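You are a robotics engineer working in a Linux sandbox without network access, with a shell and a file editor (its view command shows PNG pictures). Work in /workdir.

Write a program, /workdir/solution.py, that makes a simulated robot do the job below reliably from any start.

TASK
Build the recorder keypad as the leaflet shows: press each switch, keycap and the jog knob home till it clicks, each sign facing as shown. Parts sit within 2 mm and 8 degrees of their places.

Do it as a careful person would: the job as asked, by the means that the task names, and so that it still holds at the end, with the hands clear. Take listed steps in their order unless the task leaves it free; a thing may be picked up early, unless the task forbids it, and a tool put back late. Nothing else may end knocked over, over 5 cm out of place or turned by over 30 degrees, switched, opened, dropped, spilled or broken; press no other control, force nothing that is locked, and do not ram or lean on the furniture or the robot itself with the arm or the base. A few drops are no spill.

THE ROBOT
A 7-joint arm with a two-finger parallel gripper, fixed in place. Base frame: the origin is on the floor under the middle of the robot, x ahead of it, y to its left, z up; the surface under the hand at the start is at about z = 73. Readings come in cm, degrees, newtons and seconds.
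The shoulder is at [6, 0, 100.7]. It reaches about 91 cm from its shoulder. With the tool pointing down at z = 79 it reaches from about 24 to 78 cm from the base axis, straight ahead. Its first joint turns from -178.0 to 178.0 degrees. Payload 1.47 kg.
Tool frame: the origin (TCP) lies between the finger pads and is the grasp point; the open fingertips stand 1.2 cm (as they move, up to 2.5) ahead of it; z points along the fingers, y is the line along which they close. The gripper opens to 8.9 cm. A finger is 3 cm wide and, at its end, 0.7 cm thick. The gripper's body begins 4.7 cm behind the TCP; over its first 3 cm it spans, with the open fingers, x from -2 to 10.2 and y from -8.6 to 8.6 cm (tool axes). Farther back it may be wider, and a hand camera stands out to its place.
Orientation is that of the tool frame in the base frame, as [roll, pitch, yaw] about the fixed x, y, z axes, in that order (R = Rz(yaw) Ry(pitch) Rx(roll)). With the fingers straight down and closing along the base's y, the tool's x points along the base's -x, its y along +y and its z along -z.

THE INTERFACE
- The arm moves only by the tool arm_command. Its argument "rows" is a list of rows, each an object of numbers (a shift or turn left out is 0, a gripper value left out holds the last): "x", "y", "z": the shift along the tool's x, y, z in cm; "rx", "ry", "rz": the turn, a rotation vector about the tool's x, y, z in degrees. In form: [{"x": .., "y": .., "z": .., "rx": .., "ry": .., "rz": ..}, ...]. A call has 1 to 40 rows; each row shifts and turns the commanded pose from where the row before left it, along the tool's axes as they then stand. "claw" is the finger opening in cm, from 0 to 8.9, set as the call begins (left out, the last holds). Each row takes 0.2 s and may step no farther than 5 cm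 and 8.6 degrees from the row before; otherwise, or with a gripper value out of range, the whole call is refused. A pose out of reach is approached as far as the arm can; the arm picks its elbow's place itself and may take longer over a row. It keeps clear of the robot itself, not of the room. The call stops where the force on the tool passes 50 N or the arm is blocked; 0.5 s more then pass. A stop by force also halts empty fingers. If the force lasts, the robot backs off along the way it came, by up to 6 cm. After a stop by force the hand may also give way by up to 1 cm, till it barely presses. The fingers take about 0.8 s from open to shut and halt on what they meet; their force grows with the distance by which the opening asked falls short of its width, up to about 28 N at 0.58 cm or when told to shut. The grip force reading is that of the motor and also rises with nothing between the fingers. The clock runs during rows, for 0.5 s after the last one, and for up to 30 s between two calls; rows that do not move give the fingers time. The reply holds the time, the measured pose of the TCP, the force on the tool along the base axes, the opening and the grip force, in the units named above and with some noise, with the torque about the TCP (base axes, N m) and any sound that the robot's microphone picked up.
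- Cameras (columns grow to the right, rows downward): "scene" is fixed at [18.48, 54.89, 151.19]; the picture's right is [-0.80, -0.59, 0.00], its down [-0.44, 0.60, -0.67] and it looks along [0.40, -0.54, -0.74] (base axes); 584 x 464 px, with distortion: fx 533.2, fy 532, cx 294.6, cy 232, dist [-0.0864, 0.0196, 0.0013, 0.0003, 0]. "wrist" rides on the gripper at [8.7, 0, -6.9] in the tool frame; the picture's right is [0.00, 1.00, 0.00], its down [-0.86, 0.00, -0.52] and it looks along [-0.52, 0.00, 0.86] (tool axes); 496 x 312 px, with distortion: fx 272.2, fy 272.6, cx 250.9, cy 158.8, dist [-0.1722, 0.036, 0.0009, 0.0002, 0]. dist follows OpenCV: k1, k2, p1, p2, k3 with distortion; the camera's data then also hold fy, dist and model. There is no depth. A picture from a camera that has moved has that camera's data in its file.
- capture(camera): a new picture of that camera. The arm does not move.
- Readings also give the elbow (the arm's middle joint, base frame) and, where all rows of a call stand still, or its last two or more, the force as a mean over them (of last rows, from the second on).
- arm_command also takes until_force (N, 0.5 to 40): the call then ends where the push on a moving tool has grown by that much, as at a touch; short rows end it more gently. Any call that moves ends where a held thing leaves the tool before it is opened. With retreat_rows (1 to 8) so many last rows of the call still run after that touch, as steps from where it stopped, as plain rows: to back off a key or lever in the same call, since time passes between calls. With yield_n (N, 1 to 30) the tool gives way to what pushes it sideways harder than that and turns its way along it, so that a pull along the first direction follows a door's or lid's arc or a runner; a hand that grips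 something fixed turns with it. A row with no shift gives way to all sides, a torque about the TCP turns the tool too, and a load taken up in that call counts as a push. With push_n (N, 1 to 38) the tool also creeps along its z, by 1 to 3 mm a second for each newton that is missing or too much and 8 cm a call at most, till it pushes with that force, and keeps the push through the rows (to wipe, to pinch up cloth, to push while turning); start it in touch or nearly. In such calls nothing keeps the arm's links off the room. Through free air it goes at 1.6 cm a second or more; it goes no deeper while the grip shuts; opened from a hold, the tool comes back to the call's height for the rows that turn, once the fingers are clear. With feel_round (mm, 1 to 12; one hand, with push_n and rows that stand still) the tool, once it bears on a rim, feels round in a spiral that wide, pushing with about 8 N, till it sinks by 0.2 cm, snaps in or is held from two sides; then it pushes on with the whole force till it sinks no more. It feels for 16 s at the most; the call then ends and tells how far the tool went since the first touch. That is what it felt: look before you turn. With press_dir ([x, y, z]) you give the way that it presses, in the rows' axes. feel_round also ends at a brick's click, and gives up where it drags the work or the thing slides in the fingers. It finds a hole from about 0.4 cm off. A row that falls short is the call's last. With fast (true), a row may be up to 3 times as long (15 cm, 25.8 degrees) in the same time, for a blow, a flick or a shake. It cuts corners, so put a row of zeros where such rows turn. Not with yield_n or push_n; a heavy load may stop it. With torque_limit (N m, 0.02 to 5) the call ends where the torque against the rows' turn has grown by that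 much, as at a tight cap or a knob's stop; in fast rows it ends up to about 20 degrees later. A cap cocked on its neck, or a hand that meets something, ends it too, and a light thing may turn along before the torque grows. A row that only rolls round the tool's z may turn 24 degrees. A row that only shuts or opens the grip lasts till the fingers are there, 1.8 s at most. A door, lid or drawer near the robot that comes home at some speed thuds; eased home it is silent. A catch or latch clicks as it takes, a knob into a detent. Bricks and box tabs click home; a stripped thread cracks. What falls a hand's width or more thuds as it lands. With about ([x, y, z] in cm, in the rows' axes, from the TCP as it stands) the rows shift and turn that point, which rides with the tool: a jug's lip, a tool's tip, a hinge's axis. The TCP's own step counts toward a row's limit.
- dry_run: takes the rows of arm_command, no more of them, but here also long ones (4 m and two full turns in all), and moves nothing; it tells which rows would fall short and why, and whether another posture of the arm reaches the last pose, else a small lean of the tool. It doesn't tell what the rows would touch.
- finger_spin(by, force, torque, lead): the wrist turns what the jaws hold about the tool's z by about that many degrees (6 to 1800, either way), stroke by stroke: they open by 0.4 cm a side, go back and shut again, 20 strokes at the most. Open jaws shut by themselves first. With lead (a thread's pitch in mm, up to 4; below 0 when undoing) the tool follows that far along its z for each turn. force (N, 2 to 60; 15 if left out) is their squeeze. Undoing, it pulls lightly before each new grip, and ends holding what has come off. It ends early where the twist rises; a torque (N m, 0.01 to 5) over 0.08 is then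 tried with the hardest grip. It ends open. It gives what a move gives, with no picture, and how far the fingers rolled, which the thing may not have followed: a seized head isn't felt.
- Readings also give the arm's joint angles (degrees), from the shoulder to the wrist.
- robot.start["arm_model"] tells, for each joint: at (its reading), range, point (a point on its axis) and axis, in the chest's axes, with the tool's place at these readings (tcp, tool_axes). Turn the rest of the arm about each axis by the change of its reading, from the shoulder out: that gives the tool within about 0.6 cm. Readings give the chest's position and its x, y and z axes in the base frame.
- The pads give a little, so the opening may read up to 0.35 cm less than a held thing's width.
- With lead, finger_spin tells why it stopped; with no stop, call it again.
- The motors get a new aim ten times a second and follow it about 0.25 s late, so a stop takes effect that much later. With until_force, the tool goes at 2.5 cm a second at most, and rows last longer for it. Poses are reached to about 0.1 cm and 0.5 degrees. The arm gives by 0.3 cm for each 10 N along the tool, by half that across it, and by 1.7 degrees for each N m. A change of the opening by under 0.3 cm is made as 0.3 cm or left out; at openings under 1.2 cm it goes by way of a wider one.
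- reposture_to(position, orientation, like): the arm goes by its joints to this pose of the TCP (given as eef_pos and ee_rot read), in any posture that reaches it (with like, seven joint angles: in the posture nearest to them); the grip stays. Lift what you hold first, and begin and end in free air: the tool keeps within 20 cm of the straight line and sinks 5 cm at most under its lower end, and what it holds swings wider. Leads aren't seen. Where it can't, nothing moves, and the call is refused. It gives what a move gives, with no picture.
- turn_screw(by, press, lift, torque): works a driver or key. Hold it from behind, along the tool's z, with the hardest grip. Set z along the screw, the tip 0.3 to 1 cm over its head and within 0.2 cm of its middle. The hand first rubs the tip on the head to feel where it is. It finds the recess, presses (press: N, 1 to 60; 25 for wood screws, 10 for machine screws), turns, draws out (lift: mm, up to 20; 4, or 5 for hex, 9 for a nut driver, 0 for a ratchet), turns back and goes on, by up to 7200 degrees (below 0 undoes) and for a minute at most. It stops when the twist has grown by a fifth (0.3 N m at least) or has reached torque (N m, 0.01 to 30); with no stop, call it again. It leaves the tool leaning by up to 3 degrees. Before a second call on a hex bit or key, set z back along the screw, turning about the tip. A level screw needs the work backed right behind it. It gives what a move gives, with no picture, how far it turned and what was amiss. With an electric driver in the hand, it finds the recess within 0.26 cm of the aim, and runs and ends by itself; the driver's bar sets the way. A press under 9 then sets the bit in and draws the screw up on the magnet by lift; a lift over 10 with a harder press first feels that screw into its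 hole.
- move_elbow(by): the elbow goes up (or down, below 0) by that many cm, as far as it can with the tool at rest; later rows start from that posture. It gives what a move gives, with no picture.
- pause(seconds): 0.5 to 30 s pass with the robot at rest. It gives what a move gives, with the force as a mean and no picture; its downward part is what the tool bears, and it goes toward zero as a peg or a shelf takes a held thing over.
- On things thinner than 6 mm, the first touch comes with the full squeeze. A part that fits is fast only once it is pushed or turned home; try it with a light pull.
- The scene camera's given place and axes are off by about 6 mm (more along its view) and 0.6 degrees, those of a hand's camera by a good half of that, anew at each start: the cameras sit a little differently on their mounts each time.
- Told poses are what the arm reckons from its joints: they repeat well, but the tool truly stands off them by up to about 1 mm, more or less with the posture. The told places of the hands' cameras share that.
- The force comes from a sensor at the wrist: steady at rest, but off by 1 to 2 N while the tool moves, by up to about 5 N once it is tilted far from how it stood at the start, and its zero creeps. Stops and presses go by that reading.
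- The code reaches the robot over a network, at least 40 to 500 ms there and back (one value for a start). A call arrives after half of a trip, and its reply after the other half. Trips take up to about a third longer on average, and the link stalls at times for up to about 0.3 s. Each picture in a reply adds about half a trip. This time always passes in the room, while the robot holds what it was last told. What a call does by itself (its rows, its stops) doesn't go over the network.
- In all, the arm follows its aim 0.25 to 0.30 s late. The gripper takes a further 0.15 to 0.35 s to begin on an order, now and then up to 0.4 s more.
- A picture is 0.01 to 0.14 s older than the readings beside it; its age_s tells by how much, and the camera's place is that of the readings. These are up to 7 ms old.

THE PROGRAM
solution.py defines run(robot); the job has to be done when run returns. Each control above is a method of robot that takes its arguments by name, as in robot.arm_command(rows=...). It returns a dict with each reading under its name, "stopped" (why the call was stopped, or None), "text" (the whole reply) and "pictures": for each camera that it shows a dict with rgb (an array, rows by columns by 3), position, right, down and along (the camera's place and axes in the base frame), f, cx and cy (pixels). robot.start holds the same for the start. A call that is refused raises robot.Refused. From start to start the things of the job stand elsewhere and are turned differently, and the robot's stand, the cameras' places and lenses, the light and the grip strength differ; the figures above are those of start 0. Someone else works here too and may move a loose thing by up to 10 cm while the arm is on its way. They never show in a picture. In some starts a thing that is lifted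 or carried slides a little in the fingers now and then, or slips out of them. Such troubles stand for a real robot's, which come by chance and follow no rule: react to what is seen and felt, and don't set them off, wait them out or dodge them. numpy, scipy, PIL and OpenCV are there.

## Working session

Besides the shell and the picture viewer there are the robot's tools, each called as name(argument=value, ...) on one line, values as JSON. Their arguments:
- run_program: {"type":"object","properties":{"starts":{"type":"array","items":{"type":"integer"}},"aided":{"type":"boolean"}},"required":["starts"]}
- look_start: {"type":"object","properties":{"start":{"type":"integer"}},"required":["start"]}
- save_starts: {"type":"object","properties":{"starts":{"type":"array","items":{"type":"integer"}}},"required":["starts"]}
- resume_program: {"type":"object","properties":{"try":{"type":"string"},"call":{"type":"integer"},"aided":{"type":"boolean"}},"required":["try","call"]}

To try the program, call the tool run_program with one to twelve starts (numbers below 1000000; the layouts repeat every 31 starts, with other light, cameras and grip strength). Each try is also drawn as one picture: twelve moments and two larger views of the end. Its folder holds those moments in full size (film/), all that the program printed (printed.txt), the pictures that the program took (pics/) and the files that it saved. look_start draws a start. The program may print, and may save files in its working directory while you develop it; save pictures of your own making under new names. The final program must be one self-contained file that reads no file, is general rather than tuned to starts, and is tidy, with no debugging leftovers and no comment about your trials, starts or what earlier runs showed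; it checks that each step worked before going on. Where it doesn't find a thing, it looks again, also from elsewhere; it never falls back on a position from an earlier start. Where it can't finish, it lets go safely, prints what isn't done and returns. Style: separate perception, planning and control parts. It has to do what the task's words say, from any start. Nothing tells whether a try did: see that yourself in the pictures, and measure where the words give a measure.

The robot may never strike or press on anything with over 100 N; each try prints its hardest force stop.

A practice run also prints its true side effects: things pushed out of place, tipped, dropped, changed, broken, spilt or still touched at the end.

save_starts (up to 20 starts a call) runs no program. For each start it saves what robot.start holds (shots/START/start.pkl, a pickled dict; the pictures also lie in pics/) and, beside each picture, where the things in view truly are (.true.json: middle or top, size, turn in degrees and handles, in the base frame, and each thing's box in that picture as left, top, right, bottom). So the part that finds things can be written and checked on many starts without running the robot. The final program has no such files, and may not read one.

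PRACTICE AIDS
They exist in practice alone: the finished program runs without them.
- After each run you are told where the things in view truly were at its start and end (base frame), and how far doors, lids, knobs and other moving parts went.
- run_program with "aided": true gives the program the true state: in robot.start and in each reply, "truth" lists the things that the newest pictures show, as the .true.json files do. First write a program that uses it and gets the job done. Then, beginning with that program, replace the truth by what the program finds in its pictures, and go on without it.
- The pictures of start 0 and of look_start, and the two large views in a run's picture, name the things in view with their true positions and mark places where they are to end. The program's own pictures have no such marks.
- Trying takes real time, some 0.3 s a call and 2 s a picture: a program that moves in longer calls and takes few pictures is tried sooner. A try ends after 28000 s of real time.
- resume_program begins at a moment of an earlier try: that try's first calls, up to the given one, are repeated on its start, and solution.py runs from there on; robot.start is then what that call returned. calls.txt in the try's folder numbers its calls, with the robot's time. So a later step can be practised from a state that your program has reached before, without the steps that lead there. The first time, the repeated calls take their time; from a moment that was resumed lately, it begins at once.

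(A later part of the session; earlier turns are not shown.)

```bash
cd /workdir && cat src/c_parts.py src/c_search.py
```

```text
# ======================================================================================
# Perception: the parts
# ======================================================================================

LENS_BLUR = 0.8      # in pixels
SIDE_SHADE = 0.53    # how much darker in tone a side is than a top
LEAST_SCORE = 0.5

# Tones of each material, as mean and spread.
MATERIALS = {
    "white": ((0.0, 0.01, 5.33), (0.08, 0.03, 0.19)),
    "grey": ((0.02, -0.015, 4.42), (0.11, 0.03, 0.22)),
    "black": ((0.08, -0.01, 4.06), (0.11, 0.03, 0.24)),
    "blue": ((0.88, -0.03, 4.6), (0.18, 0.03, 0.18)),
    "green": ((0.1, 0.52, 4.5), (0.12, 0.1, 0.18)),
    "yellow": ((-1.2, 0.41, 4.86), (0.24, 0.09, 0.18)),
    "olive": ((-0.9, 0.3, 4.15), (0.4, 0.14, 0.27)),
    "red": ((-0.93, -0.45, 4.44), (0.2, 0.08, 0.18)),
    "orange": ((-0.88, -0.11, 4.68), (0.24, 0.05, 0.3)),
    "gold": ((-1.12, 0.35, 4.76), (0.27, 0.09, 0.35)),
}


def density(tone, mean, scatter):
    return np.exp(-0.5 * np.sum(((tone - np.float32(mean)) / np.float32(scatter)) ** 2, axis=-1)) / (15.75 * np.prod(scatter))


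@dataclass
class Face:
    corners: np.ndarray    # counter-clockwise seen from outside
    material: str

    def __post_init__(self):
        area = np.cross(self.corners, np.roll(self.corners, -1, axis=0)).sum(axis=0) / 2
        self.area, self.normal, self.middle = np.linalg.norm(area), unit(area), self.corners.mean(axis=0)

    def holds(self, points):
        inward = np.cross(self.normal, np.roll(self.corners, -1, axis=0) - self.corners)
        within = np.all(np.sum((points[:, None] - self.corners) * inward, axis=-1) >= 0, axis=1)
        return within & (np.abs((points - self.middle) @ self.normal) < 0.09)

    def spots(self, spacing):
        """Points spread evenly over the face."""
        along = unit(self.corners[1] - self.corners[0])
        axes = np.array([along, np.cross(self.normal, along)])
        flat = (self.corners - self.middle) @ axes.T
        steps = [np.linspace(low, high, 2 * int((high - low) / spacing + 1.5) + 1)[1::2]
                 for low, high in zip(flat.min(axis=0), flat.max(axis=0))]
        points = self.middle + lattice(*steps) @ axes
        return points[self.holds(points)]


def prism(bottom, top, material):
    sides = [np.array([bottom[i - 1], bottom[i], top[i], top[i - 1]]) for i in range(len(top))]
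    return [Face(corners, material) for corners in (bottom[::-1], *sides, top)]


class Shape:
    """A part's looks: convex layers stacked along its z, from its foot up.

    `rests` are the tilts at which it lies still; `flips` and `quarters` keep its outline but not its looks.
    """

    def __init__(self, layers, rests, flips=(0,), quarters=(0,)):
        self.layers = layers
        self.rests = np.array([turn(yaw * Z) @ turn(tilt * Y) @ Z for tilt in rests for yaw in QUARTERS])
        self.lookalikes = [np.r_[0, 0, 0, np.radians(turn_vector(turn(flip * X) @ turn(yaw * Z)))]
                           for flip in flips for yaw in quarters]
        self.corners = np.vstack([face.corners for layer in layers for face in layer])
        self.height = self.corners[:, 2].max()
        self.middle = self.height / 2 * Z
        self.radius = np.linalg.norm(self.corners - self.middle, axis=1).max()
        faces = [face for layer in layers for face in layer]
        self.materials = sorted({face.material for face in faces})
        rows = []
        for face in faces:
            spots = face.spots(self.radius / 5)
            covered = np.any([other.holds(spots) & (other.area < face.area or other.normal @ face.normal < 0)
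                              for other in faces if abs(other.normal @ face.normal) > 0.99], axis=0)
            rows += [(spot - self.middle, face.normal * face.area / len(spots), self.materials.index(face.material))
                     for spot in spots[~covered]]
        self.spots, self.spot_areas, self.spot_materials = map(np.array, zip(*rows))
        self.main_material = self.materials[np.bincount(self.spot_materials, self.spot_areas[:, 2].clip(0)).argmax()]

    def seen_from(self, eye):
        """The faces turned to the eye, the hindmost first."""
        layers = sorted(self.layers, key=lambda layer: -abs(eye[2] - np.mean([f.middle[2] for f in layer])))
        return [face for layer in layers for face in layer if (eye - face.middle) @ face.normal > 0]


class Window:
    """The piece of a picture around a part, in which the part's shape is drawn and compared."""
    FINE = 4

    def __init__(self, picture, shape, pose):
        self.picture, self.shape = picture, shape
        self.to_camera = inverse(picture.camera)
        middle = apply(self.to_camera @ pose, shape.middle)
        self.scale = picture.focal[0] / max(middle[2], 5.0)
        self.size = 2 * int((shape.radius + 0.5) * self.scale + 4)
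        self.corner = np.round(picture.pixels(middle) - self.size / 2)
        self.grid = np.stack(np.meshgrid(*[np.arange(self.size)] * 2), axis=-1) + self.corner
        self.rgb, self.free = sample(picture.rgb, self.grid), sample(picture.free, self.grid)

    def faces(self, pose):
        return self.shape.seen_from(inverse(self.to_camera @ pose)[:3, 3])

    def draw(self, pose, faces, colours, sigma):
        """The faces in the given colours (four channels), blurred."""
        pixels = self.picture.pixels(apply(self.to_camera @ pose, np.vstack([f.corners for f in faces])))
        pixels = np.round(((pixels - self.corner + 0.5) * self.FINE - 0.5) * 16).astype(np.int32)
        canvas = np.zeros((self.size * self.FINE, self.size * self.FINE, 4), np.uint8)
        first = 0
        for face, colour in zip(faces, colours.tolist()):
            cv2.fillConvexPoly(canvas, pixels[first:first + len(face.corners)], colour, cv2.LINE_8, 4)
            first += len(face.corners)
        return blur(cv2.resize(canvas, (self.size, self.size), interpolation=cv2.INTER_AREA), sigma)

    def compare(self, pose, sigma):
        """Paints the faces as they are seen; gives the faces, their colours and what is left over."""
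        faces = self.faces(pose)
        labels = 255 * np.eye(len(faces), len(faces) + 3)
        cover = np.dstack([self.draw(pose, faces, labels[:, k:k + 4], np.hypot(sigma, LENS_BLUR))
                           for k in range(0, len(faces), 4)])[..., :len(faces)] / 255
        seen, open_share = blur(self.rgb, sigma), 1 - cover.sum(axis=-1, keepdims=True)
        behind = spread(self.rgb, (open_share[..., 0] > 0.985) * self.free, 2.5)
        rest = seen - open_share * behind
        design = (cover * self.free[..., None]).reshape(-1, len(faces))
        plain = design.T @ seen.reshape(-1, 3) / (design.sum(axis=0)[:, None] + 1e-3)
        colours = np.linalg.solve(design.T @ design + 0.5 * np.eye(len(faces)),
                                  design.T @ rest.reshape(-1, 3) + 0.5 * plain).clip(0, 255)
        self.last = faces, colours, behind, design.sum(axis=0)
        return (rest - cover @ colours.astype(np.float32)) * self.free[..., None]

    @cached_property
    def evidence(self):
        """For each of the part's materials, how much likelier it is at each pixel than the surroundings."""
        tone = sample(self.picture.tones, self.grid)
        around = disc(0.55 * self.size, 0, 48)[:, :2] + self.corner + self.size / 2
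        around = sample(self.picture.tones, around[None])[sample(self.picture.free, around[None]) > 0.99]
        around = around[density(around, *MATERIALS["orange"]) < 0.5]    # the stem of the next switch
        around = np.vstack([around, BOARD_TONES, WOOD_TONES])
        ground = np.mean([density(tone, one - 0.15 * Z, (0.09, 0.03, 0.3)) for one in around], axis=0)
        own = np.array([density(tone, mean - shade * SIDE_SHADE * Z, np.multiply(scatter, 1 + 0.35 * shade))
                        for mean, scatter in map(MATERIALS.get, self.shape.materials) for shade in (0, 1)])
        glare = self.rgb[..., 0] > 248
        return np.log((own + 0.2) / (ground + 0.2)).clip(np.where(glare, 0.5, -3), 3) * self.free

    def overflow(self, pose):
        """The evidence for the part's main colour just outside its outline, where there should be none."""
        faces = self.faces(pose)
        outside = self.draw(pose, faces, np.full((len(faces), 4), 255), LENS_BLUR)[..., 0] < 128
        gap = ndimage.distance_transform_edt(outside) / self.scale
        index = 2 * self.shape.materials.index(self.shape.main_material)
        sure = ndimage.binary_opening(self.evidence[index] > 2, iterations=2)
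        return 3 * np.sum(sure & (gap > 0.1) & (gap < 0.9)) / self.scale ** 2

    def scorer(self, centre):
        """A function that sums the evidence under many poses (turns and middles) at once."""
        evidence = np.pad(self.evidence, ((0, 0), (1, 1), (1, 1)))
        origin = self.picture.project(centre)
        flatten = (self.picture.project(centre + 0.1 * np.eye(3)) - origin).T / 0.1
        toward = unit(self.picture.camera[:3, 3] - centre)
        shape = self.shape

        def score(turns, middles):
            pixels = flatten @ turns @ shape.spots.T + ((middles - centre) @ flatten.T + origin - self.corner)[..., None]
            columns, rows = np.moveaxis((pixels + 1.5).clip(0, self.size + 1).astype(int), 1, 0)
            areas = np.maximum(toward @ turns @ shape.spot_areas.T, 0)
            shaded = turns[:, 2] @ unit(shape.spot_areas).T < 0.5
            return np.sum(areas * evidence[2 * shape.spot_materials + shaded, rows, columns], axis=1)
        return score

    def motion(self, pose, twists):
        """How fast the part's visible surface moves in the picture along each twist."""
        toward = unit(inverse(self.to_camera @ pose)[:3, 3])
        share = np.maximum(self.shape.spot_areas @ toward, 0)
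        rest, *moved = (self.picture.project(apply(turned_about(pose, self.shape.middle, 0.01 * twist),
                                                   self.shape.spots + self.shape.middle))
                        for twist in (np.zeros(6), *twists))
        return ((moved - rest) * np.sqrt(share / share.sum())[:, None] / 0.01).reshape(len(twists), -1)

    def slopes(self, pose, sigma, steps):
        faces, colours, behind, _ = self.last
        colours = np.column_stack([colours, np.full(len(faces), 255)])
        columns = []
        for step in steps:
            change = np.subtract(*(self.draw(turned_about(pose, self.shape.middle, way * step), faces, colours,
                                             np.hypot(sigma, LENS_BLUR)) for way in (1, -1))) / 2
            columns.append(((change[..., :3] - change[..., 3:] / 255 * behind) * self.free[..., None]).ravel())
        return np.column_stack(columns)


def turned_about(pose, point, twist):
    """Like nudged, with the turn about a point of the posed thing."""
    return nudged(pose @ make_pose(position=point), twist) @ make_pose(position=-point)


def refine(pictures, shape, pose, freedom=np.eye(6), sigmas=(1.8, 1.2, 0.8, 0.7, 0.7, 0.7)):
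    """Moves a part's pose till its drawing matches the pictures.

    Each row of `freedom` is a twist about the part's middle along which it may move.
    """
    windows = [Window(picture, shape, pose) for picture in pictures]
    motion = np.hstack([window.motion(pose, freedom) for window in windows])
    strengths, ways = np.linalg.eigh(motion @ motion.T / len(windows))
    steps = 0.6 * (ways / np.sqrt(strengths + 9)).T @ freedom    # each moves the drawing by about 0.6 px
    start, gone = pose, np.zeros(len(steps))
    for sigma in sigmas:
        error = np.concatenate([window.compare(pose, sigma).ravel() for window in windows])
        slopes = np.vstack([window.slopes(pose, sigma, steps) for window in windows])
        weighted = slopes.T / (400 + 4 * error ** 2)
        change = np.linalg.solve(weighted @ slopes + 0.1 * np.eye(len(steps)), weighted @ error - 0.1 * gone)
        gone += np.clip(1.5 * change, -2, 2)
        pose = turned_about(start, shape.middle, gone @ steps)
    return pose


def misfit(windows, pose):
    return sum(np.log1p(np.sum(window.compare(pose, 0.7) ** 2, axis=-1) / 400).sum() for window in windows)


def search(pictures, shape, centre, count, effort=1.0):
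    """The likeliest few poses of a part whose middle is near `centre`, each with its score."""
    scorers = [Window(picture, shape, make_pose(position=centre - shape.middle)).scorer(centre)
               for picture in pictures]
    chance = np.random.default_rng(0)
    upright = turn(np.outer(np.arange(0, 360, 7), Z))
    turns = np.vstack([upright, Rotation.random(int(1200 * effort), chance).as_matrix()])
    middles = np.tile(centre, (len(turns), 1))
    scores = sum(score(turns, middles) for score in scorers)
    kept = np.r_[np.argsort(-scores)[:int(36 * effort)], np.argsort(-scores[:len(upright)])[:3]]
    turns, middles = turns[kept], middles[kept]
    for stride in np.geomspace(0.2, 0.04, 9):
        jolts = chance.normal(0, stride, (len(kept), 24, 6))
        jolts[:, 0] = 0
        turns = np.repeat(turns, 24, axis=0) @ turn(np.degrees(jolts[..., 3:]).reshape(-1, 3))
        middles = (middles[:, None] + jolts[..., :3]).reshape(-1, 3)
        scores = sum(score(turns, middles) for score in scorers)
        best = scores.reshape(-1, 24).argmax(axis=1) + 24 * np.arange(len(kept))
        turns, middles, scores = turns[best], middles[best], scores[best]
    found = []
    for index in np.argsort(-scores):
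        axes = turn(np.degrees(shape.lookalikes)[:, 3:])[..., 2] @ turns[index].T
        if len(found) < count and all(np.max(axes @ pose[:3, 2]) < 0.95 for pose, _ in found):
            found.append((make_pose(turns[index], middles[index] - turns[index] @ shape.middle),
                          scores[index] / len(pictures)))
    return found


def arrow(tail, tip, half):
    corners = np.array([[tail, half, 0], [tail, -half, 0], [tip, 0, 0]])
    return corners if tip > tail else corners[::-1]


def cap_shape(material, ink, *marks):
    body = prism(square(0.84, 0.05), square(0.86, 1.05), material)
    return Shape([body + [Face(mark + 1.13 * Z, ink) for mark in marks]], (0, 90, 180), (0, 180), QUARTERS)


# Edges are rounded, so the shapes are drawn a little smaller than the parts measure.
SHAPES = {
    "switch": Shape([prism(disc(0.19, 0, 8), disc(0.19, 0.33, 8), "grey"),
                     prism(square(0.665, 0.33), square(0.665, 0.83), "white"),
                     prism(square(0.745, 0.83), square(0.745, 1.6), "grey"),
                     prism(square(0.345, 1.6), square(0.345, 1.66), "orange"),
                     prism(disc(0.22, 1.66, 4), disc(0.22, 2.0, 4), "orange")], (0, 30, 90, 150)),
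    "white": cap_shape("white", "grey", arrow(0.41, -0.06, 0.285), arrow(0.01, -0.455, 0.285)),
    "blue": cap_shape("blue", "white", arrow(-0.41, 0.06, 0.285), arrow(-0.01, 0.455, 0.285)),
    "black": cap_shape("black", "white", square(0.29, 0)),
    "green": cap_shape("green", "white", arrow(-0.23, 0.42, 0.37)),
    "yellow": cap_shape("yellow", "olive", rectangle(0.1, 0.32, x=-0.19), rectangle(0.1, 0.32, x=0.19)),
    "red": cap_shape("red", "white", disc(0.34, 0)),
    "knob": Shape([prism(disc(2.08, 0.03, 24), disc(2.08, 1.47, 24), "black") + [Face(disc(1.83, 1.53, 24), "gold")]],
                  (0, 180), (0, 180)),
}
# On the grey case, only its orange top tells where a switch is.
SEATED_SHAPES = dict(SHAPES, switch=Shape(SHAPES["switch"].layers[3:], (0,)))


@dataclass(eq=False)
class Part:
    kind: str
    pose: np.ndarray
    resting: bool = False    # it lies on a level surface, so its tilt is known exactly
    score: float = 0.0

    @property
    def middle(self):
        return apply(self.pose, SHAPES[self.kind].middle)

    def blocks(self):
        fit, shape = FITS[self.kind], SHAPES[self.kind]
        body, stem = np.array([[fit.width, fit.width, fit.band[1]], [0.5, 0.5, shape.height]]) / 2
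        return [Block(self.pose @ make_pose(position=half[2] * Z), half) for half in (body, stem)]


def veil(picture, blocks):
    """The pixels that show the blocks."""
    mask = np.zeros(picture.free.shape, np.uint8)
    for block, piece in itertools.product(blocks, lattice(*[np.arange(-7, 8, 2) / 8] * 2, [0])):
        corners = (piece + lattice([-1, 1], [-1, 1], [-8, 8]) / 8) * block.half
        cv2.fillConvexPoly(mask, picture.outline(apply(block.pose, corners)), 1)
    return cv2.dilate(mask, np.ones((5, 5), np.uint8)) > 0


def floor_under(points, blocks):
    return np.max([blocks[name].top_under(points) for name in ("board", "holder", "case")], axis=0)


def lay_out_things(pictures, plan, blocks):
    """A plan of whatever lies on the desk, the board, the holder or the case."""
    floor = floor_under(plan.points(BOARD_Z), blocks)
    odd, coloured = [], []
    for picture in pictures:
        ground = is_like(picture, WOOD_TONES) | is_like(picture, BOARD_TONES) & veil(picture, [blocks["board"]])
        neutral = np.all(np.abs(picture.tones[..., :2] - (0.04, 0)) < (0.3, 0.1), axis=-1)
        pale = neutral & (picture.tones[..., 2] > 4.45) & veil(picture, [blocks["holder"], blocks["case"]])
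        odd.append(~ground & ~pale)
        coloured.append(~ground & ~neutral & ~is_like(picture, BOARD_TONES))
    odd, coloured = (plan.lay_out(pictures, images, floor + 0.7)[0] for images in (odd, coloured))
    points = plan.points(floor)
    holes = np.vstack([apply(blocks["case"].pose, KEY_PLACES), apply(blocks["holder"].pose, POCKET_PLACES)])
    at_hole = np.any([np.linalg.norm(plan.xy - hole[:2], axis=-1) < 1.2 for hole in holes], axis=0)
    along = apply(inverse(blocks["board"].pose), points)[..., 0]
    on_desk = (np.abs(along) < DESK_HALF_WIDTH - 1.5) & (blocks["leaflet"].distance(points) > 0.2)
    return np.where(at_hole, np.minimum(4 * blur(coloured, 1), 1), odd) * on_desk


def best_views(pictures, point, blocks, count=3):
    """The nearest few pictures that have a clear sight of the point."""
    def clear(picture):
        ray = point + np.outer(np.arange(1.5, 8, 0.5), unit(picture.camera[:3, 3] - point))
        return picture.shows(point) and clearance(ray, blocks.values()) > 0.2
    return sorted(filter(clear, pictures), key=lambda picture: np.linalg.norm(picture.camera[:3, 3] - point))[:count]


def likely_kinds(views, point):
    """The kinds of part whose main colour is seen at the point."""
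    ball = point + lattice(*[np.linspace(-0.5, 0.5, 5)] * 3)
    tone = np.hstack([sample(view.tones, view.project(ball)[None]) for view in views])
    fits = np.array([density(tone, mean - SIDE_SHADE / 3 * Z, np.multiply(scatter, 1.4))
                     for mean, scatter in MATERIALS.values()])
    share = dict(zip(MATERIALS, np.mean(fits > 0.15 * fits.max(axis=0) + 0.01, axis=(1, 2))))
    share["grey"] += share["white"]    # a switch on its head shows only its white base
    return [kind for kind, shape in SHAPES.items() if share[shape.main_material] > 0.12]


def has_lead(view, part):
    """Whether a strong colour runs on well beyond the supposed part, as it does from a patch plug."""
    radius, steps = SHAPES[part.kind].radius, np.arange(-4.5, 4.51, 0.1)
    flat = lattice(steps, steps, [0]).reshape(len(steps), len(steps), 3)
    pixels = view.project(part.middle + flat)
    colour, away = sample(view.tones, pixels)[..., :2] * (1, 2.5), np.linalg.norm(flat, axis=-1)
    around = colour[(away > radius + 0.5) & (sample(view.free, pixels) > 0.99)]
    own = np.median(colour[away < 0.7], axis=0)
    contrast = np.percentile(np.linalg.norm(around - own, axis=-1), 22)
    labels, _ = ndimage.label(np.linalg.norm(colour - own, axis=-1) < 0.5 * contrast, np.ones((3, 3)))
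    joined = (labels > 0) & np.isin(labels, labels[away < 0.7])
    return np.linalg.norm(own) > 0.5 and contrast > 0.4 and np.any(away[joined] > radius + 1.6)


def guess_parts(views, point):
    """What may lie at the point: a rough pose and a score for each kind that has the colours seen there."""
    guesses = []
    for kind in likely_kinds(views, point) if views else ():
        (pose, score), = search(views, SHAPES[kind], point, 1, effort=0.3)
        if score > LEAST_SCORE:
            overflow = np.mean([Window(view, SHAPES[kind], pose).overflow(pose) for view in views])
            guesses.append(Part(kind, pose, score=score - 3 * overflow))
    return [part for part in guesses
            if part.score > LEAST_SCORE and np.mean([has_lead(view, part) for view in views]) < 0.5]


def find_parts(pictures, plan, things, blocks):
    """Guesses for all things in a plan, the best first."""
    things = things * ndimage.binary_opening(things > 0.3, np.ones((3, 3)))
    peaks = blur(things, 0.45 / Plan.CELL) + 0.3 * blur(things, 1.2 / Plan.CELL)
    guesses = []
    for xy in plan.xy[(peaks == ndimage.maximum_filter(peaks, 7)) & (peaks > 0.5)]:
        point = np.r_[xy, 0.7 + np.mean(floor_under(np.r_[xy, BOARD_Z] + square(0.5, 0), blocks))]
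        guesses += guess_parts(best_views(pictures, point, blocks), point)
    return sorted(guesses, key=lambda part: -part.score)


def level_freedom(pose):
    """The twists that shift a part or turn it about the vertical."""
    return np.vstack([np.hstack([pose[:3, :3], np.zeros((3, 3))]), np.r_[0, 0, 0, pose[2, :3]]])


def is_on_floor(shape, pose, blocks):
    corners = apply(pose, shape.corners)
    floor = floor_under(apply(pose, shape.middle), blocks)
    floors = [floor, floor - POCKET_DEPTH] if floor > BOARD_Z + 0.5 else [floor]
    return np.min(np.abs(corners[:, 2].min() - 0.05 - np.array(floors))) < 0.22


def best_lookalike(windows, pose, twists):
    """Of the poses that share the part's outline, the one that matches its looks."""
    return min((turned_about(pose, windows[0].shape.middle, twist) for twist in twists),
               key=lambda other: misfit(windows, other))


def locate(pictures, kind, centre, blocks):
    """The exact pose of a part from close pictures; one that rests on a level surface is preferred."""
    shape = SHAPES[kind]
    found = search(pictures, shape, centre, 3)
    windows = [Window(picture, shape, found[0][0]) for picture in pictures]
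    options = []
    for rough, score in found:
        free = refine(pictures, shape, best_lookalike(windows, rough, shape.lookalikes), sigmas=(1.8, 1.2, 0.8))
        free = refine(pictures, shape, best_lookalike(windows, free, shape.lookalikes), sigmas=(0.8, 0.7, 0.7))
        options.append((1.15 * misfit(windows, free) + 100, Part(kind, free, False, score)))
        for up in shape.rests[shape.rests @ free[2, :3] > np.cos(np.radians(22))]:
            pose = turned_about(free, shape.middle, np.r_[0, 0, 0, np.radians(swing(up, free[2, :3]))])
            pose = refine(pictures, shape, pose, level_freedom(pose), (1.5, 1.0, 0.7))
            if is_on_floor(shape, pose, blocks):
                pose = best_lookalike(windows, pose, shape.lookalikes)
                pose = refine(pictures, shape, pose, level_freedom(pose), (0.8, 0.7, 0.7))
                options.append((misfit(windows, pose), Part(kind, pose, True, score)))
    return min(options, key=lambda option: option[0])[1]


def confirm(pictures, guess, blocks):
    """The exact pose of a guessed part, or None if close pictures do not show such a part."""
    guesses = guess_parts(pictures, guess.middle)
    least = max([0.5 * SHAPES[guess.kind].radius ** 3] + [0.6 * other.score for other in guesses])
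    borne_out = [other for other in guesses if other.kind == guess.kind and other.score > least]
    return locate(pictures, guess.kind, borne_out[0].middle, blocks) if borne_out else None


def sight(picture, part, freedom=None, shapes=SHAPES):
    """The part as one more picture shows it; unless told otherwise, it keeps its height and tilt.

    Its score tells how much worse the drawing matches a little to any side, which is 1 on bare ground.
    """
    shape = shapes[part.kind]
    freedom = level_freedom(part.pose)[[0, 1, 3]] if freedom is None else freedom
    pose = refine([picture], shape, part.pose, freedom, (2.5, 1.8, 1.2, 0.8, 0.7, 0.7, 0.7))
    windows = [Window(picture, shape, pose)]
    beside = min(misfit(windows, shifted(pose, picture.camera[:3, :3] @ step)) for step in disc(0.18, 0, 4))
    return Part(part.kind, pose, part.resting, (beside + 20) / (misfit(windows, pose) + 20))


def is_near(seen, expected, slack, angle_slack):
    angle = np.linalg.norm(turn_vector(expected.pose[:3, :3].T @ seen.pose[:3, :3]))
    return np.linalg.norm(seen.middle - expected.middle) < slack and (angle < angle_slack or seen.kind == "knob")


def is_where_expected(seen, expected, slack):
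    return seen.score > 1.04 and is_near(seen, expected, slack, 8)


def faces_right(picture, part):
    """False if the part's sign would clearly match the picture better when turned."""
    windows = [Window(picture, SHAPES[part.kind], part.pose)]
    as_is, *turned = (misfit(windows, part.pose @ make_pose(turn(yaw * Z))) for yaw in QUARTERS)
    return as_is < 1.08 * min(turned) + 20


def has_slid(picture, held):
    """Whether a part no longer lies between the fingers as it was taken."""
    expected = Part(held.kind, picture.tool @ held.pose)
    freedom = np.array([np.r_[held.pose[0, :3], 0, 0, 0], np.r_[0, 0, 0, held.pose[1, :3]]])
    return not is_near(sight(picture, expected, freedom), expected, 0.18, 15)
```

```bash
cd /workdir && cat src/c_world.py src/d_kinematics.py src/e_room.py src/f_grasp.py
```

```text
class Scene:
    """What is known of the desk: the bench, the case, and the loose and the fitted parts."""

    def __init__(self, bench, case):
        self.bench, self.case = bench, case
        self.steps_done = 0
        self.loose = []
        self.mistaken = []                 # guesses that a close look did not bear out
        self.occupied = np.zeros((0, 2))   # places that were not seen to be bare

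    def fixed(self):
        return dict(self.bench.blocks(), case=block_under(self.case, CASE_HALF))

    def seat(self, kind, place):
        return self.case @ make_pose(position=place + FITS[kind].home * Z)

    def fitted(self):
        return [Part(kind, self.seat(kind, place)) for kind, place in STEPS[:self.steps_done]]

    def shaft(self):
        return Block(self.case @ make_pose(position=SHAFT_PLACE + 0.55 * Z), np.array([0.3, 0.3, 0.55]))

    def blocks(self):
        parts = self.loose + self.fitted()
        return [*self.fixed().values(), self.shaft(), *(block for part in parts for block in part.blocks())]

    def in_the_way(self, place):
        """The loose parts that lie on the case at or near one of its places."""
        on_case = [part for part in self.loose if apply(inverse(self.case), part.middle)[2] > -0.4
                   and self.fixed()["case"].distance(part.middle) < 3.5]
        return [part for part in on_case
                if np.linalg.norm((part.middle - apply(self.case, place))[:2]) < 3 + SHAPES[part.kind].radius]

    def take_stock(self, pictures):
        """Finds the loose parts anew; each cap takes its best guess, and the switches the places left."""
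        plan, fixed = Plan(), self.fixed()
        things = lay_out_things(pictures, plan, fixed)
        _, seen = plan.lay_out(pictures, [picture.free for picture in pictures], BOARD_Z)
        self.occupied = plan.xy[(blur(things, 1) > 0.6) | (seen == 0)]
        wanted = [kind for kind, _ in STEPS[self.steps_done:]]
        fitted, self.loose = self.fitted(), []
        for guess in sorted(find_parts(pictures, plan, things, fixed), key=lambda part: part.kind == "switch"):
            rivals = [(part, 0.8 * SHAPES[part.kind].radius) for part in self.loose + fitted]
            rivals += [(part, 1.5) for part in self.mistaken if part.kind == guess.kind]
            taken = any(np.linalg.norm(part.middle - guess.middle) < reach for part, reach in rivals)
            is_shaft = guess.kind != "knob" and self.shaft().distance(guess.middle) < 0.6
            if guess.kind in wanted and not taken and not is_shaft:
                self.loose.append(guess)
                if guess.kind != "switch":
                    wanted.remove(guess.kind)

    def follow_case(self, picture, place):
        """Corrects the case's pose by a close picture of one of its places; False if it is no longer about there."""
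        pose, share = fit_edges([picture], self.case, case_edges(self.steps_done), (0.3, 0.3, 1e-4, 1e-5, 1e-5, 0.03))
        keys = key_edges(self.steps_done)
        nearest = keys[np.abs(keys[:, 0] - place[0] - 0.5) < 2.7]
        pose, key_share = fit_edges([picture], pose, nearest, (0.1, 0.1, 1e-4, 1e-5, 1e-5, 1e-5), (4, 2.5))
        is_there = share > 0.28 and (key_share > 0.25 or not len(nearest))
        if is_there:
            self.case = pose
        return is_there


# ======================================================================================
# Planning
# ======================================================================================


class Kinematics:
    """Tells which tool poses the arm reaches comfortably, with its elbow up."""

    def __init__(self, start):
        model = start["arm_model"]
        self.chest = make_pose(np.array(start["chest axes"]).T, start["chest position"])
        self.zero = np.array(model["at"])
        self.points = np.array(model["point"])
        self.axes = unit(np.array(model["axis"]))
        self.tool = make_pose(np.array(model["tool_axes"]).T, model["tcp"])
        self.low, self.high = np.array(model["range"]).T + [[12], [-12]]
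        self.low[3] = 42.0    # the elbow stays bent
        self.low[5] = 12.0    # the wrist does not flip
        self.shoulder = apply(self.chest, self.points[0])
        self.wrist = apply(inverse(self.tool), self.points[6])
        self.span = np.linalg.norm(np.diff(self.points[[0, 3, 5, 6]], axis=0), axis=1).sum()

    def azimuth(self, position):
        return bearing(position - self.shoulder)

    def forward(self, joints):
        """The tool pose, and a point on and the direction of each joint's axis."""
        frame, points, axes = self.chest, [], []
        for point, axis, angle in zip(self.points, self.axes, np.radians(joints - self.zero)):
            points.append(apply(frame, point))
            axes.append(frame[:3, :3] @ axis)
            rotation = cv2.Rodrigues(axis * angle)[0]
            frame = frame @ make_pose(rotation, point - rotation @ point)
        return frame @ self.tool, np.array(points), np.array(axes)

    def posture(self, pose, strict=True):
        """Joint angles for the pose, or None where it is out of reach or, if strict, near a limit."""
        if np.linalg.norm(apply(pose, self.wrist) - self.shoulder) > self.span:
            return None
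        azimuth = self.azimuth(apply(pose, [0, 0, -20]))
        roll = wrap(azimuth - heading_of(pose))
        joints = np.array([azimuth, 35.0, 0.0, 90.0, 0.0, 55.0, roll])
        for _ in range(30):
            reached, points, axes = self.forward(joints)
            error = np.r_[pose[:3, 3] - reached[:3, 3],
                          20 * cv2.Rodrigues(pose[:3, :3] @ reached[:3, :3].T)[0].ravel()]
            if np.linalg.norm(error) < 0.05:
                joints[6] = wrap(joints[6])
                in_range = np.all((joints > self.low) & (joints < self.high))
                return joints if not strict or (in_range and points[5, 2] > DESK_Z + 11) else None
            jacobian = np.vstack([np.cross(axes, reached[:3, 3] - points).T, 20 * axes.T])
            jacobian[:, 2] = 0
            step = np.degrees(jacobian.T @ np.linalg.solve(jacobian @ jacobian.T + np.eye(6), error))
            joints = joints + step * min(1.0, 20 / np.abs(step).max())
        return None


def heading_of(pose):
    """Where the camera's side of the tool would face if the tool were set upright."""
    return bearing(turn(swing(pose[:3, 2], -Z)) @ pose[:3, 0])


def straight_path(start, goal, step, turn_step=7.5):
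    """Poses along a straight move, without the start."""
    rotation = turn_vector(start[:3, :3].T @ goal[:3, :3])
    shift = goal[:3, 3] - start[:3, 3]
    count = int(max(np.linalg.norm(shift) / step, np.linalg.norm(rotation) / turn_step)) + 1
    return [make_pose(start[:3, :3] @ turn(rotation * share), start[:3, 3] + shift * share)
            for share in np.arange(1, count + 1) / count]


def rolling_path(start, goal, roll, step):
    """Like straight_path, but the heading changes the way round that is nearest to `roll`."""
    headings = np.array([heading_of(start), heading_of(goal)])
    change = roll + wrap(headings[1] - headings[0] - roll)
    lean, last_lean = swing(-Z, start[:3, 2]), swing(-Z, goal[:3, 2])
    shift = goal[:3, 3] - start[:3, 3]
    count = int(max(np.linalg.norm(shift) / step,
                    (abs(change) + np.linalg.norm(last_lean - lean)) / 8.4)) + 1
    return [make_pose(turn(lean + (last_lean - lean) * share)
                      @ pointing_down(headings[0] + change * share), start[:3, 3] + shift * share)
            for share in np.arange(1, count + 1) / count]


def hand_clearance(tool, opening, blocks):
    points = np.vstack([finger_points(opening)[::3], body_points(opening)])
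    return clearance(apply(tool, points + tip_depth(opening) * Z), blocks)


def at_travel_height(tool):
    """The pose lifted till the hand passes over everything that lies on the desk."""
    room = hand_clearance(tool, 3.0, [])
    return shifted(tool, max(0.0, TRAVEL_HEIGHT - room) * Z)


def view_along(target, axes, ray, kinematics, blocks, distance=13.0):
    """The tool pose with these axes whose camera sees the target along a ray (tool axes), or None."""
    side = -axes @ unit(np.array(ray))
    view = make_pose(axes, target - axes @ CAMERA_IN_TOOL)
    rise = at_travel_height(view)[2, 3] - view[2, 3]
    view = shifted(view, side * max(distance, rise / max(side[2], 0.3)))
    return view if hand_clearance(view, 6.0, blocks) > 1.8 and kinematics.posture(view) is not None else None


def plan_sweep(places, headings, height, kinematics, blocks):
    """Views straight down on the places, with the first heading that is within reach."""
    views = []
    for place in places:
        inward = -turn(kinematics.azimuth(place) * Z) @ X
        tries = (view_along(place + pull * inward, pointing_down(heading, 31), (-0.6, 0, 1), kinematics, blocks, height)
                 for pull in range(0, 20, 3) for heading in headings)
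        views += itertools.islice((view for view in tries if view is not None), 1)
    return views


def plan_survey(board, tool, round_number, kinematics, blocks):
    """A pass along the board, from its nearer end, that also shows the desk around it; each round differs."""
    along = np.linspace(37, -37, 8) * np.copysign(1, apply(inverse(board), tool[:3, 3])[0])
    away, height = ((2, 25), (5, 27), (-5, 27))[round_number % 3]
    side = np.copysign(1, wrap(heading_of(tool) - bearing(board[:3, 1])))
    headings = bearing(board[:3, 1]) + side * np.array([90, 70, 50, 30, 10])
    return plan_sweep(apply(board, lattice(along, [away], [0])), headings, height, kinematics, blocks)


def plan_circuit(target, tool, kinematics, blocks):
    """Views of one point with the hand turned and leant in many ways."""
    side = np.copysign(1, heading_of(tool))
    views = [view_along(target, pointing_down(kinematics.azimuth(target) + side * roll, pitch), (-0.45, 0, 1),
                        kinematics, blocks, 18.0)
             for roll, pitch in ((135, 20), (90, 0), (30, 5), (-45, 10), (-90, 30), (-90, 0))]
    return [view for view in views if view is not None]


def plan_aim(target, tool, kinematics, blocks):
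    """A view of the target with the hand turned as it will work there, so that its errors cancel."""
    rays = unit(lattice([-0.24, -0.36, -0.5, -0.65], [0, 0.3, -0.3, 0.55, -0.55], [1]))
    for ray in sorted(rays, key=lambda ray: tool[2, :3] @ ray):
        sight_line = target - np.outer(np.arange(2.2, 8, 0.5), tool[:3, :3] @ ray)
        view = view_along(target, tool[:3, :3], ray, kinematics, blocks)
        if view is not None and clearance(sight_line, blocks) > 0.5:
            return view
    return at_travel_height(tool)


def plan_views(target, tool, kinematics, blocks, count):
    """Tool poses from which the hand's camera sees the target from clearly different sides."""
    azimuth = kinematics.azimuth(target)
    roll_now = wrap(heading_of(tool) - kinematics.azimuth(tool[:3, 3]))
    sides = [Z] + [turn((azimuth + around) * Z) @ turn(slant * Y) @ Z
                   for slant in (28, 45) for around in range(0, 360, 30)]
    sides = [side for side in sides
             if clearance(target + np.outer(np.arange(2.2, 8, 0.5), side), blocks) > 0.7]
    rays = [unit(np.array([-ahead, aside, 1.0])) for ahead in (0.22, 0.5, 0.72)
            for aside in (-0.45, 0.0, 0.45)]
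    options = []
    for roll in (roll_now, *range(-150, 151, 60)):
        upright = pointing_down(azimuth + roll)
        for side, ray in itertools.product(sides, rays):
            lean = np.degrees(np.arccos(np.clip(-side @ upright @ ray, -1, 1)))
            slant = np.degrees(np.arccos(side[2]))
            if lean < 40:
                cost = lean + 0.3 * abs(roll - roll_now) + max(0.0, slant - 30) * 1.5
                options.append((cost, side, upright, ray))
    views, taken = [], []
    for _, side, upright, ray in sorted(options, key=lambda option: option[0]):
        if any(side @ other > np.cos(np.radians(27)) for other in taken):
            continue
        view = view_along(target, turn(swing(upright @ ray, -side)) @ upright, ray, kinematics, blocks)
        if view is not None:
            views.append(view)
            taken.append(side)
            if len(views) == count:
                break
    return views


def plan_travel(start, joints, goal, kinematics, blocks):
    """A path between two poses at travel height that keeps the wrist within its range."""
    roll = (joints[6] - kinematics.posture(goal, strict=False)[6]
            + kinematics.azimuth(goal[:3, 3]) - kinematics.azimuth(start[:3, 3]))
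    for pull in (0.0, 5.0, 10.0, 16.0):
        first, last = (shifted(end, pull * (0.15 * Z - turn(kinematics.azimuth(end[:3, 3]) * Z) @ X))
                       for end in (start, goal))
        path = rolling_path(first, last, roll, TRAVEL_STEP)
        if all(hand_clearance(pose, 6.0, blocks) > 1.4
               and kinematics.posture(pose, strict=False) is not None for pose in path[1:-1:3]):
            break
    if pull:
        path = straight_path(start, first, TRAVEL_STEP) + path + straight_path(last, goal, TRAVEL_STEP)
    return path


@dataclass
class Transfer:
    """How a part is taken and where it is let go, as poses of the tool."""
    grasp: np.ndarray
    release: np.ndarray
    width: float
    opening: float
    final: bool = False    # it ends in the part's seat


def finger_room(axes, tips, width, opening, blocks):
    """How clear the fingers stay while they close, for each place (n, 3) of the fingertips."""
    points = np.vstack([finger_points(width)[::2], finger_points(opening)]) @ axes.T
    return clearance(tips[:, None] + points, [block for block in blocks if block.distance(tips).min() < 5.5])


def tool_at(axes, tips, width):
    return make_pose(axes, tips - tip_depth(width) * axes[:, 2])


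def is_usable(tool, opening, kinematics, blocks):
    """Whether the hand can come down to the pose."""
    body = apply(tool, body_points(opening) + tip_depth(opening) * Z)
    return clearance(body, blocks) > 0.8 and all(
        kinematics.posture(pose) is not None for pose in (tool, at_travel_height(tool)))


def plan_fitting(part, seat, kinematics, blocks):
    """A square grasp from the part's top with which it goes straight into its seat, or None."""
    if not part.resting or tilt_of(part.pose) > 45:
        return None
    fit, options = FITS[part.kind], []
    for facing, spin in itertools.product((0, 180), range(0, 360, fit.period)):
        ends = part.pose, seat @ make_pose(turn(spin * Z), fit.loose * Z)
        axes = pointing_down(facing - spin)
        rolls = [wrap(bearing(end[:3, :3] @ axes[:, 0]) - kinematics.azimuth(end[:3, 3])) for end in ends]
        effort = (abs(rolls[0] - rolls[1]) + abs(rolls[0]) + abs(rolls[1])) / 600
        places = lattice([0, 0.3, -0.3, 0.6, -0.6], [0], [0, -0.12, -0.24])
        tips = fit.tip * Z + places @ axes.T
        for gap, gap_cost in FINGER_GAPS:
            opening = fit.width + 2 * gap
            room = np.minimum(*(finger_room(end[:3, :3] @ axes, apply(end, tips), fit.width, opening, blocks)
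                                for end in ends))
            cost = np.abs(places) @ [0.5, 0, 2.5] + 12 * np.maximum(0.2 - room, 0) + 99 * (room < LEAST_ROOM)
            tool = tool_at(axes, tips[cost.argmin()], fit.width)
            options.append((cost.min() + gap_cost + effort, Transfer(*(end @ tool for end in ends), fit.width, opening, True)))
    for cost, transfer in sorted(options, key=lambda option: option[0]):
        if cost < 99 and all(is_usable(tool, transfer.opening, kinematics, blocks)
                             for tool in (transfer.grasp, transfer.release)):
            return transfer
    return None


def gripped_points(kind):
    """Points that fill the piece of a part that the pads can bear on."""
    fit = FITS[kind]
    heights, across = np.linspace(*fit.band, 7), np.linspace(-fit.width / 2, fit.width / 2, 11)
    if kind == "knob":
        return np.vstack([disc(fit.width / 2, z, 72) for z in heights])
    return lattice(across, across, heights)


def ways_to_turn(part):
    """Tool axes for a grasp, each with a turn that leaves the part as upright as it was or more so.

    The cheapest come first; those that do not close on two flat sides are the last resort.
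    """
    fit = FITS[part.kind]
    sides = [part.pose[:3, :3] @ turn(yaw * Z) @ X for yaw in range(0, 360, min(fit.period, 90))]
    tilts = sorted({0, fit.settles, -fit.settles, 90, -90})
    lines = [(line, [turn(tilt * line) @ part.pose[:3, 2] for tilt in tilts] + [Z], 0)
             for line in sides if abs(line[2]) < 0.65]
    lines += [(turn(yaw * Z) @ X, [Z], 8) for yaw in bearing(part.pose[:3, 2]) + np.arange(0, 360, 22.5)]
    ways = []
    for (line, ups, cost), pitch in itertools.product(lines, range(-30, 61, 10)):
        down = unit(line[2] * line - Z)
        axes = np.column_stack([np.cross(line, down), line, down]) @ turn(pitch * Y)
        for up in ups:
            tilt, *leans = np.degrees(np.arccos(np.clip([up @ part.pose[:3, 2], -axes[2, 2], -up @ axes[:, 2]], -1, 1)))
            if max(leans) < 63:
                to_do = tilt / 75 + REGRASP_COST * (tilt > 1.5 * fit.settles + 4) + 3 * (tilt > 100) + 2 * abs(up @ line)
                ways.append((cost + to_do + np.sum(np.square(leans)) / 3000, axes, turn(swing(up, Z))))
    return sorted(ways, key=lambda way: way[0])


def best_hold(part, axes, righting, blocks):
    """Where the fingertips best go, clear of all around and of the floor once the part is righted.

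    Gives the cost, their place, the part's width and the opening.
    """
    gripped = apply(part.pose, gripped_points(part.kind))
    body = (gripped - gripped.mean(axis=0)) @ axes
    whole = np.vstack([body, (apply(part.pose, SHAPES[part.kind].corners) - gripped.mean(axis=0)) @ axes])
    low, high = whole[:, 1].min(), whole[:, 1].max()
    places = lattice(np.arange(-1.4, 1.5, 0.2), [(low + high) / 2], np.arange(-0.6, 1.01, 0.08))
    on_pad = [(np.abs(side[:, 0] - places[:, :1]) < FINGER_HALF_WIDTH - 0.1) & (side[:, 2] < places[:, 2:])
              for side in (whole[whole[:, 1] < low + 0.03], whole[whole[:, 1] > high - 0.03])]
    share = np.minimum(*(side.mean(axis=1) for side in on_pad))
    up = righting[2] @ axes
    over_floor = places @ up + np.min(finger_points(high - low + 1) @ up) - np.min(whole @ up)
    kept = (share > 0.22) & (over_floor > 0.04)
    options = [(np.inf,) * 4]
    for gap, gap_cost in FINGER_GAPS if kept.any() else ():
        tips = gripped.mean(axis=0) + places[kept] @ axes.T
        room = finger_room(axes, tips, high - low, high - low + 2 * gap, blocks)
        cost = (gap_cost + 4 * np.maximum(0.7 - share[kept], 0) + 8 * np.maximum(0.2 - room, 0)
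                + 0.1 * np.abs(places[kept, 0]) + np.where(room < LEAST_ROOM, np.inf, 0))
        options.append((cost.min(), tips[cost.argmin()], high - low, high - low + 2 * gap))
    return min(options, key=lambda option: option[0])


def plan_release(part, grasp, righting, opening, spots, kinematics, blocks):
    """The tool pose at which to let go, or None; a part laid on its side has to be easy to take again."""
    foot = np.min((apply(part.pose, SHAPES[part.kind].corners) - part.middle) @ righting[2])
    side = np.copysign(1, wrap(heading_of(grasp) - kinematics.azimuth(part.middle)))
    heading, second_best = heading_of(make_pose(righting) @ grasp), None
    for spot, roll in itertools.product(spots, side * np.array([85, -85, 55, -55, 20, 115, -115])):
        rotation = turn((kinematics.azimuth(spot) + roll - heading) * Z) @ righting
        release = make_pose(rotation, spot - foot * Z) @ shifted(grasp, -part.middle)
        if is_usable(release, opening, kinematics, blocks):
            laid = Part(part.kind, release @ inverse(grasp) @ part.pose)
            if abs(tilt_of(laid.pose) - 90) > 10 or plan_staging(laid, spots, kinematics, blocks, REGRASP_COST):
                return release
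            second_best = release if second_best is None else second_best
    return second_best


def plan_staging(part, spots, kinematics, blocks, cost_limit=np.inf):
    """A transfer to one of the free spots that turns the part toward upright on the way, or None."""
    best = None
    for cost, axes, righting in ways_to_turn(part):
        if cost > cost_limit:
            break
        if kinematics.posture(tool_at(axes, part.middle, 2.0), strict=False) is None:
            continue
        hold_cost, tips, width, opening = best_hold(part, axes, righting, blocks)
        if cost + hold_cost < cost_limit and is_usable(grasp := tool_at(axes, tips, width), opening, kinematics, blocks):
            release = plan_release(part, grasp, righting, opening, spots, kinematics, blocks)
            if release is not None:
                cost_limit, best = cost + hold_cost, Transfer(grasp, release, width, opening)
    return best


def plan_parking(held, spot, kinematics):
    """The upright tool pose at which a held part stands on the spot."""
    axes = pointing_down(kinematics.azimuth(spot) + 45)
    return make_pose(axes, spot + apply(held.pose, SHAPES[held.kind].corners)[:, 2].max() * Z)


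def free_spots(scene, near, kinematics):
    """A few level, bare places within easy reach, at best on the way from `near` to the case."""
    fixed = scene.fixed()
    spots = np.array([kinematics.shoulder * (1, 1, 0) + turn(azimuth * Z) @ (reach, 0, BOARD_Z)
                      for reach in range(36, 57, 2) for azimuth in range(-48, 49, 3)])
    floors = floor_under(spots[:, None] + disc(4.0, 0), fixed)
    spots[:, 2] = floors[:, 0]
    room = np.min([fixed[name].distance(spots) for name in ("case", "holder", "leaflet")]
                  + [np.linalg.norm(spots - part.middle, axis=1) - 1.5 for part in scene.loose]
                  + [KDTree(scene.occupied).query(spots[:, :2])[0], np.linalg.norm(spots - near, axis=1) + 2],
                  axis=0)
    along = np.abs(apply(inverse(scene.bench.board), spots)[:, 0])
    way = np.linalg.norm(spots - near, axis=1) + 2 * np.linalg.norm(spots - scene.case[:3, 3], axis=1)
    unfit = (np.ptp(floors, axis=1) > 0.1) | (along > DESK_HALF_WIDTH - 15)
    cost = way + 30 * np.maximum(6.5 - room, 0) + 1000 * unfit
    chosen = [spots[cost.argmin()]]
    for index in np.argsort(cost):
        if room[index] > 3.5 and not unfit[index] and np.linalg.norm(chosen - spots[index], axis=1).min() > 7:
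            chosen.append(spots[index])
    return chosen[:5]


def likeliest_seat(misses):
    """Where a seat most likely is, counted from where it was seen, given the places at which it was missed."""
    places = lattice(*[np.linspace(-0.3, 0.3, 31)] * 2, [0])
    off = np.abs(places[:, None] - misses)[..., :2].max(axis=-1)
    return places[np.argmin(np.sum(places ** 2, axis=1) / 0.2 ** 2 + 2 * np.exp(-(off / 0.1) ** 4).sum(axis=1))]
```

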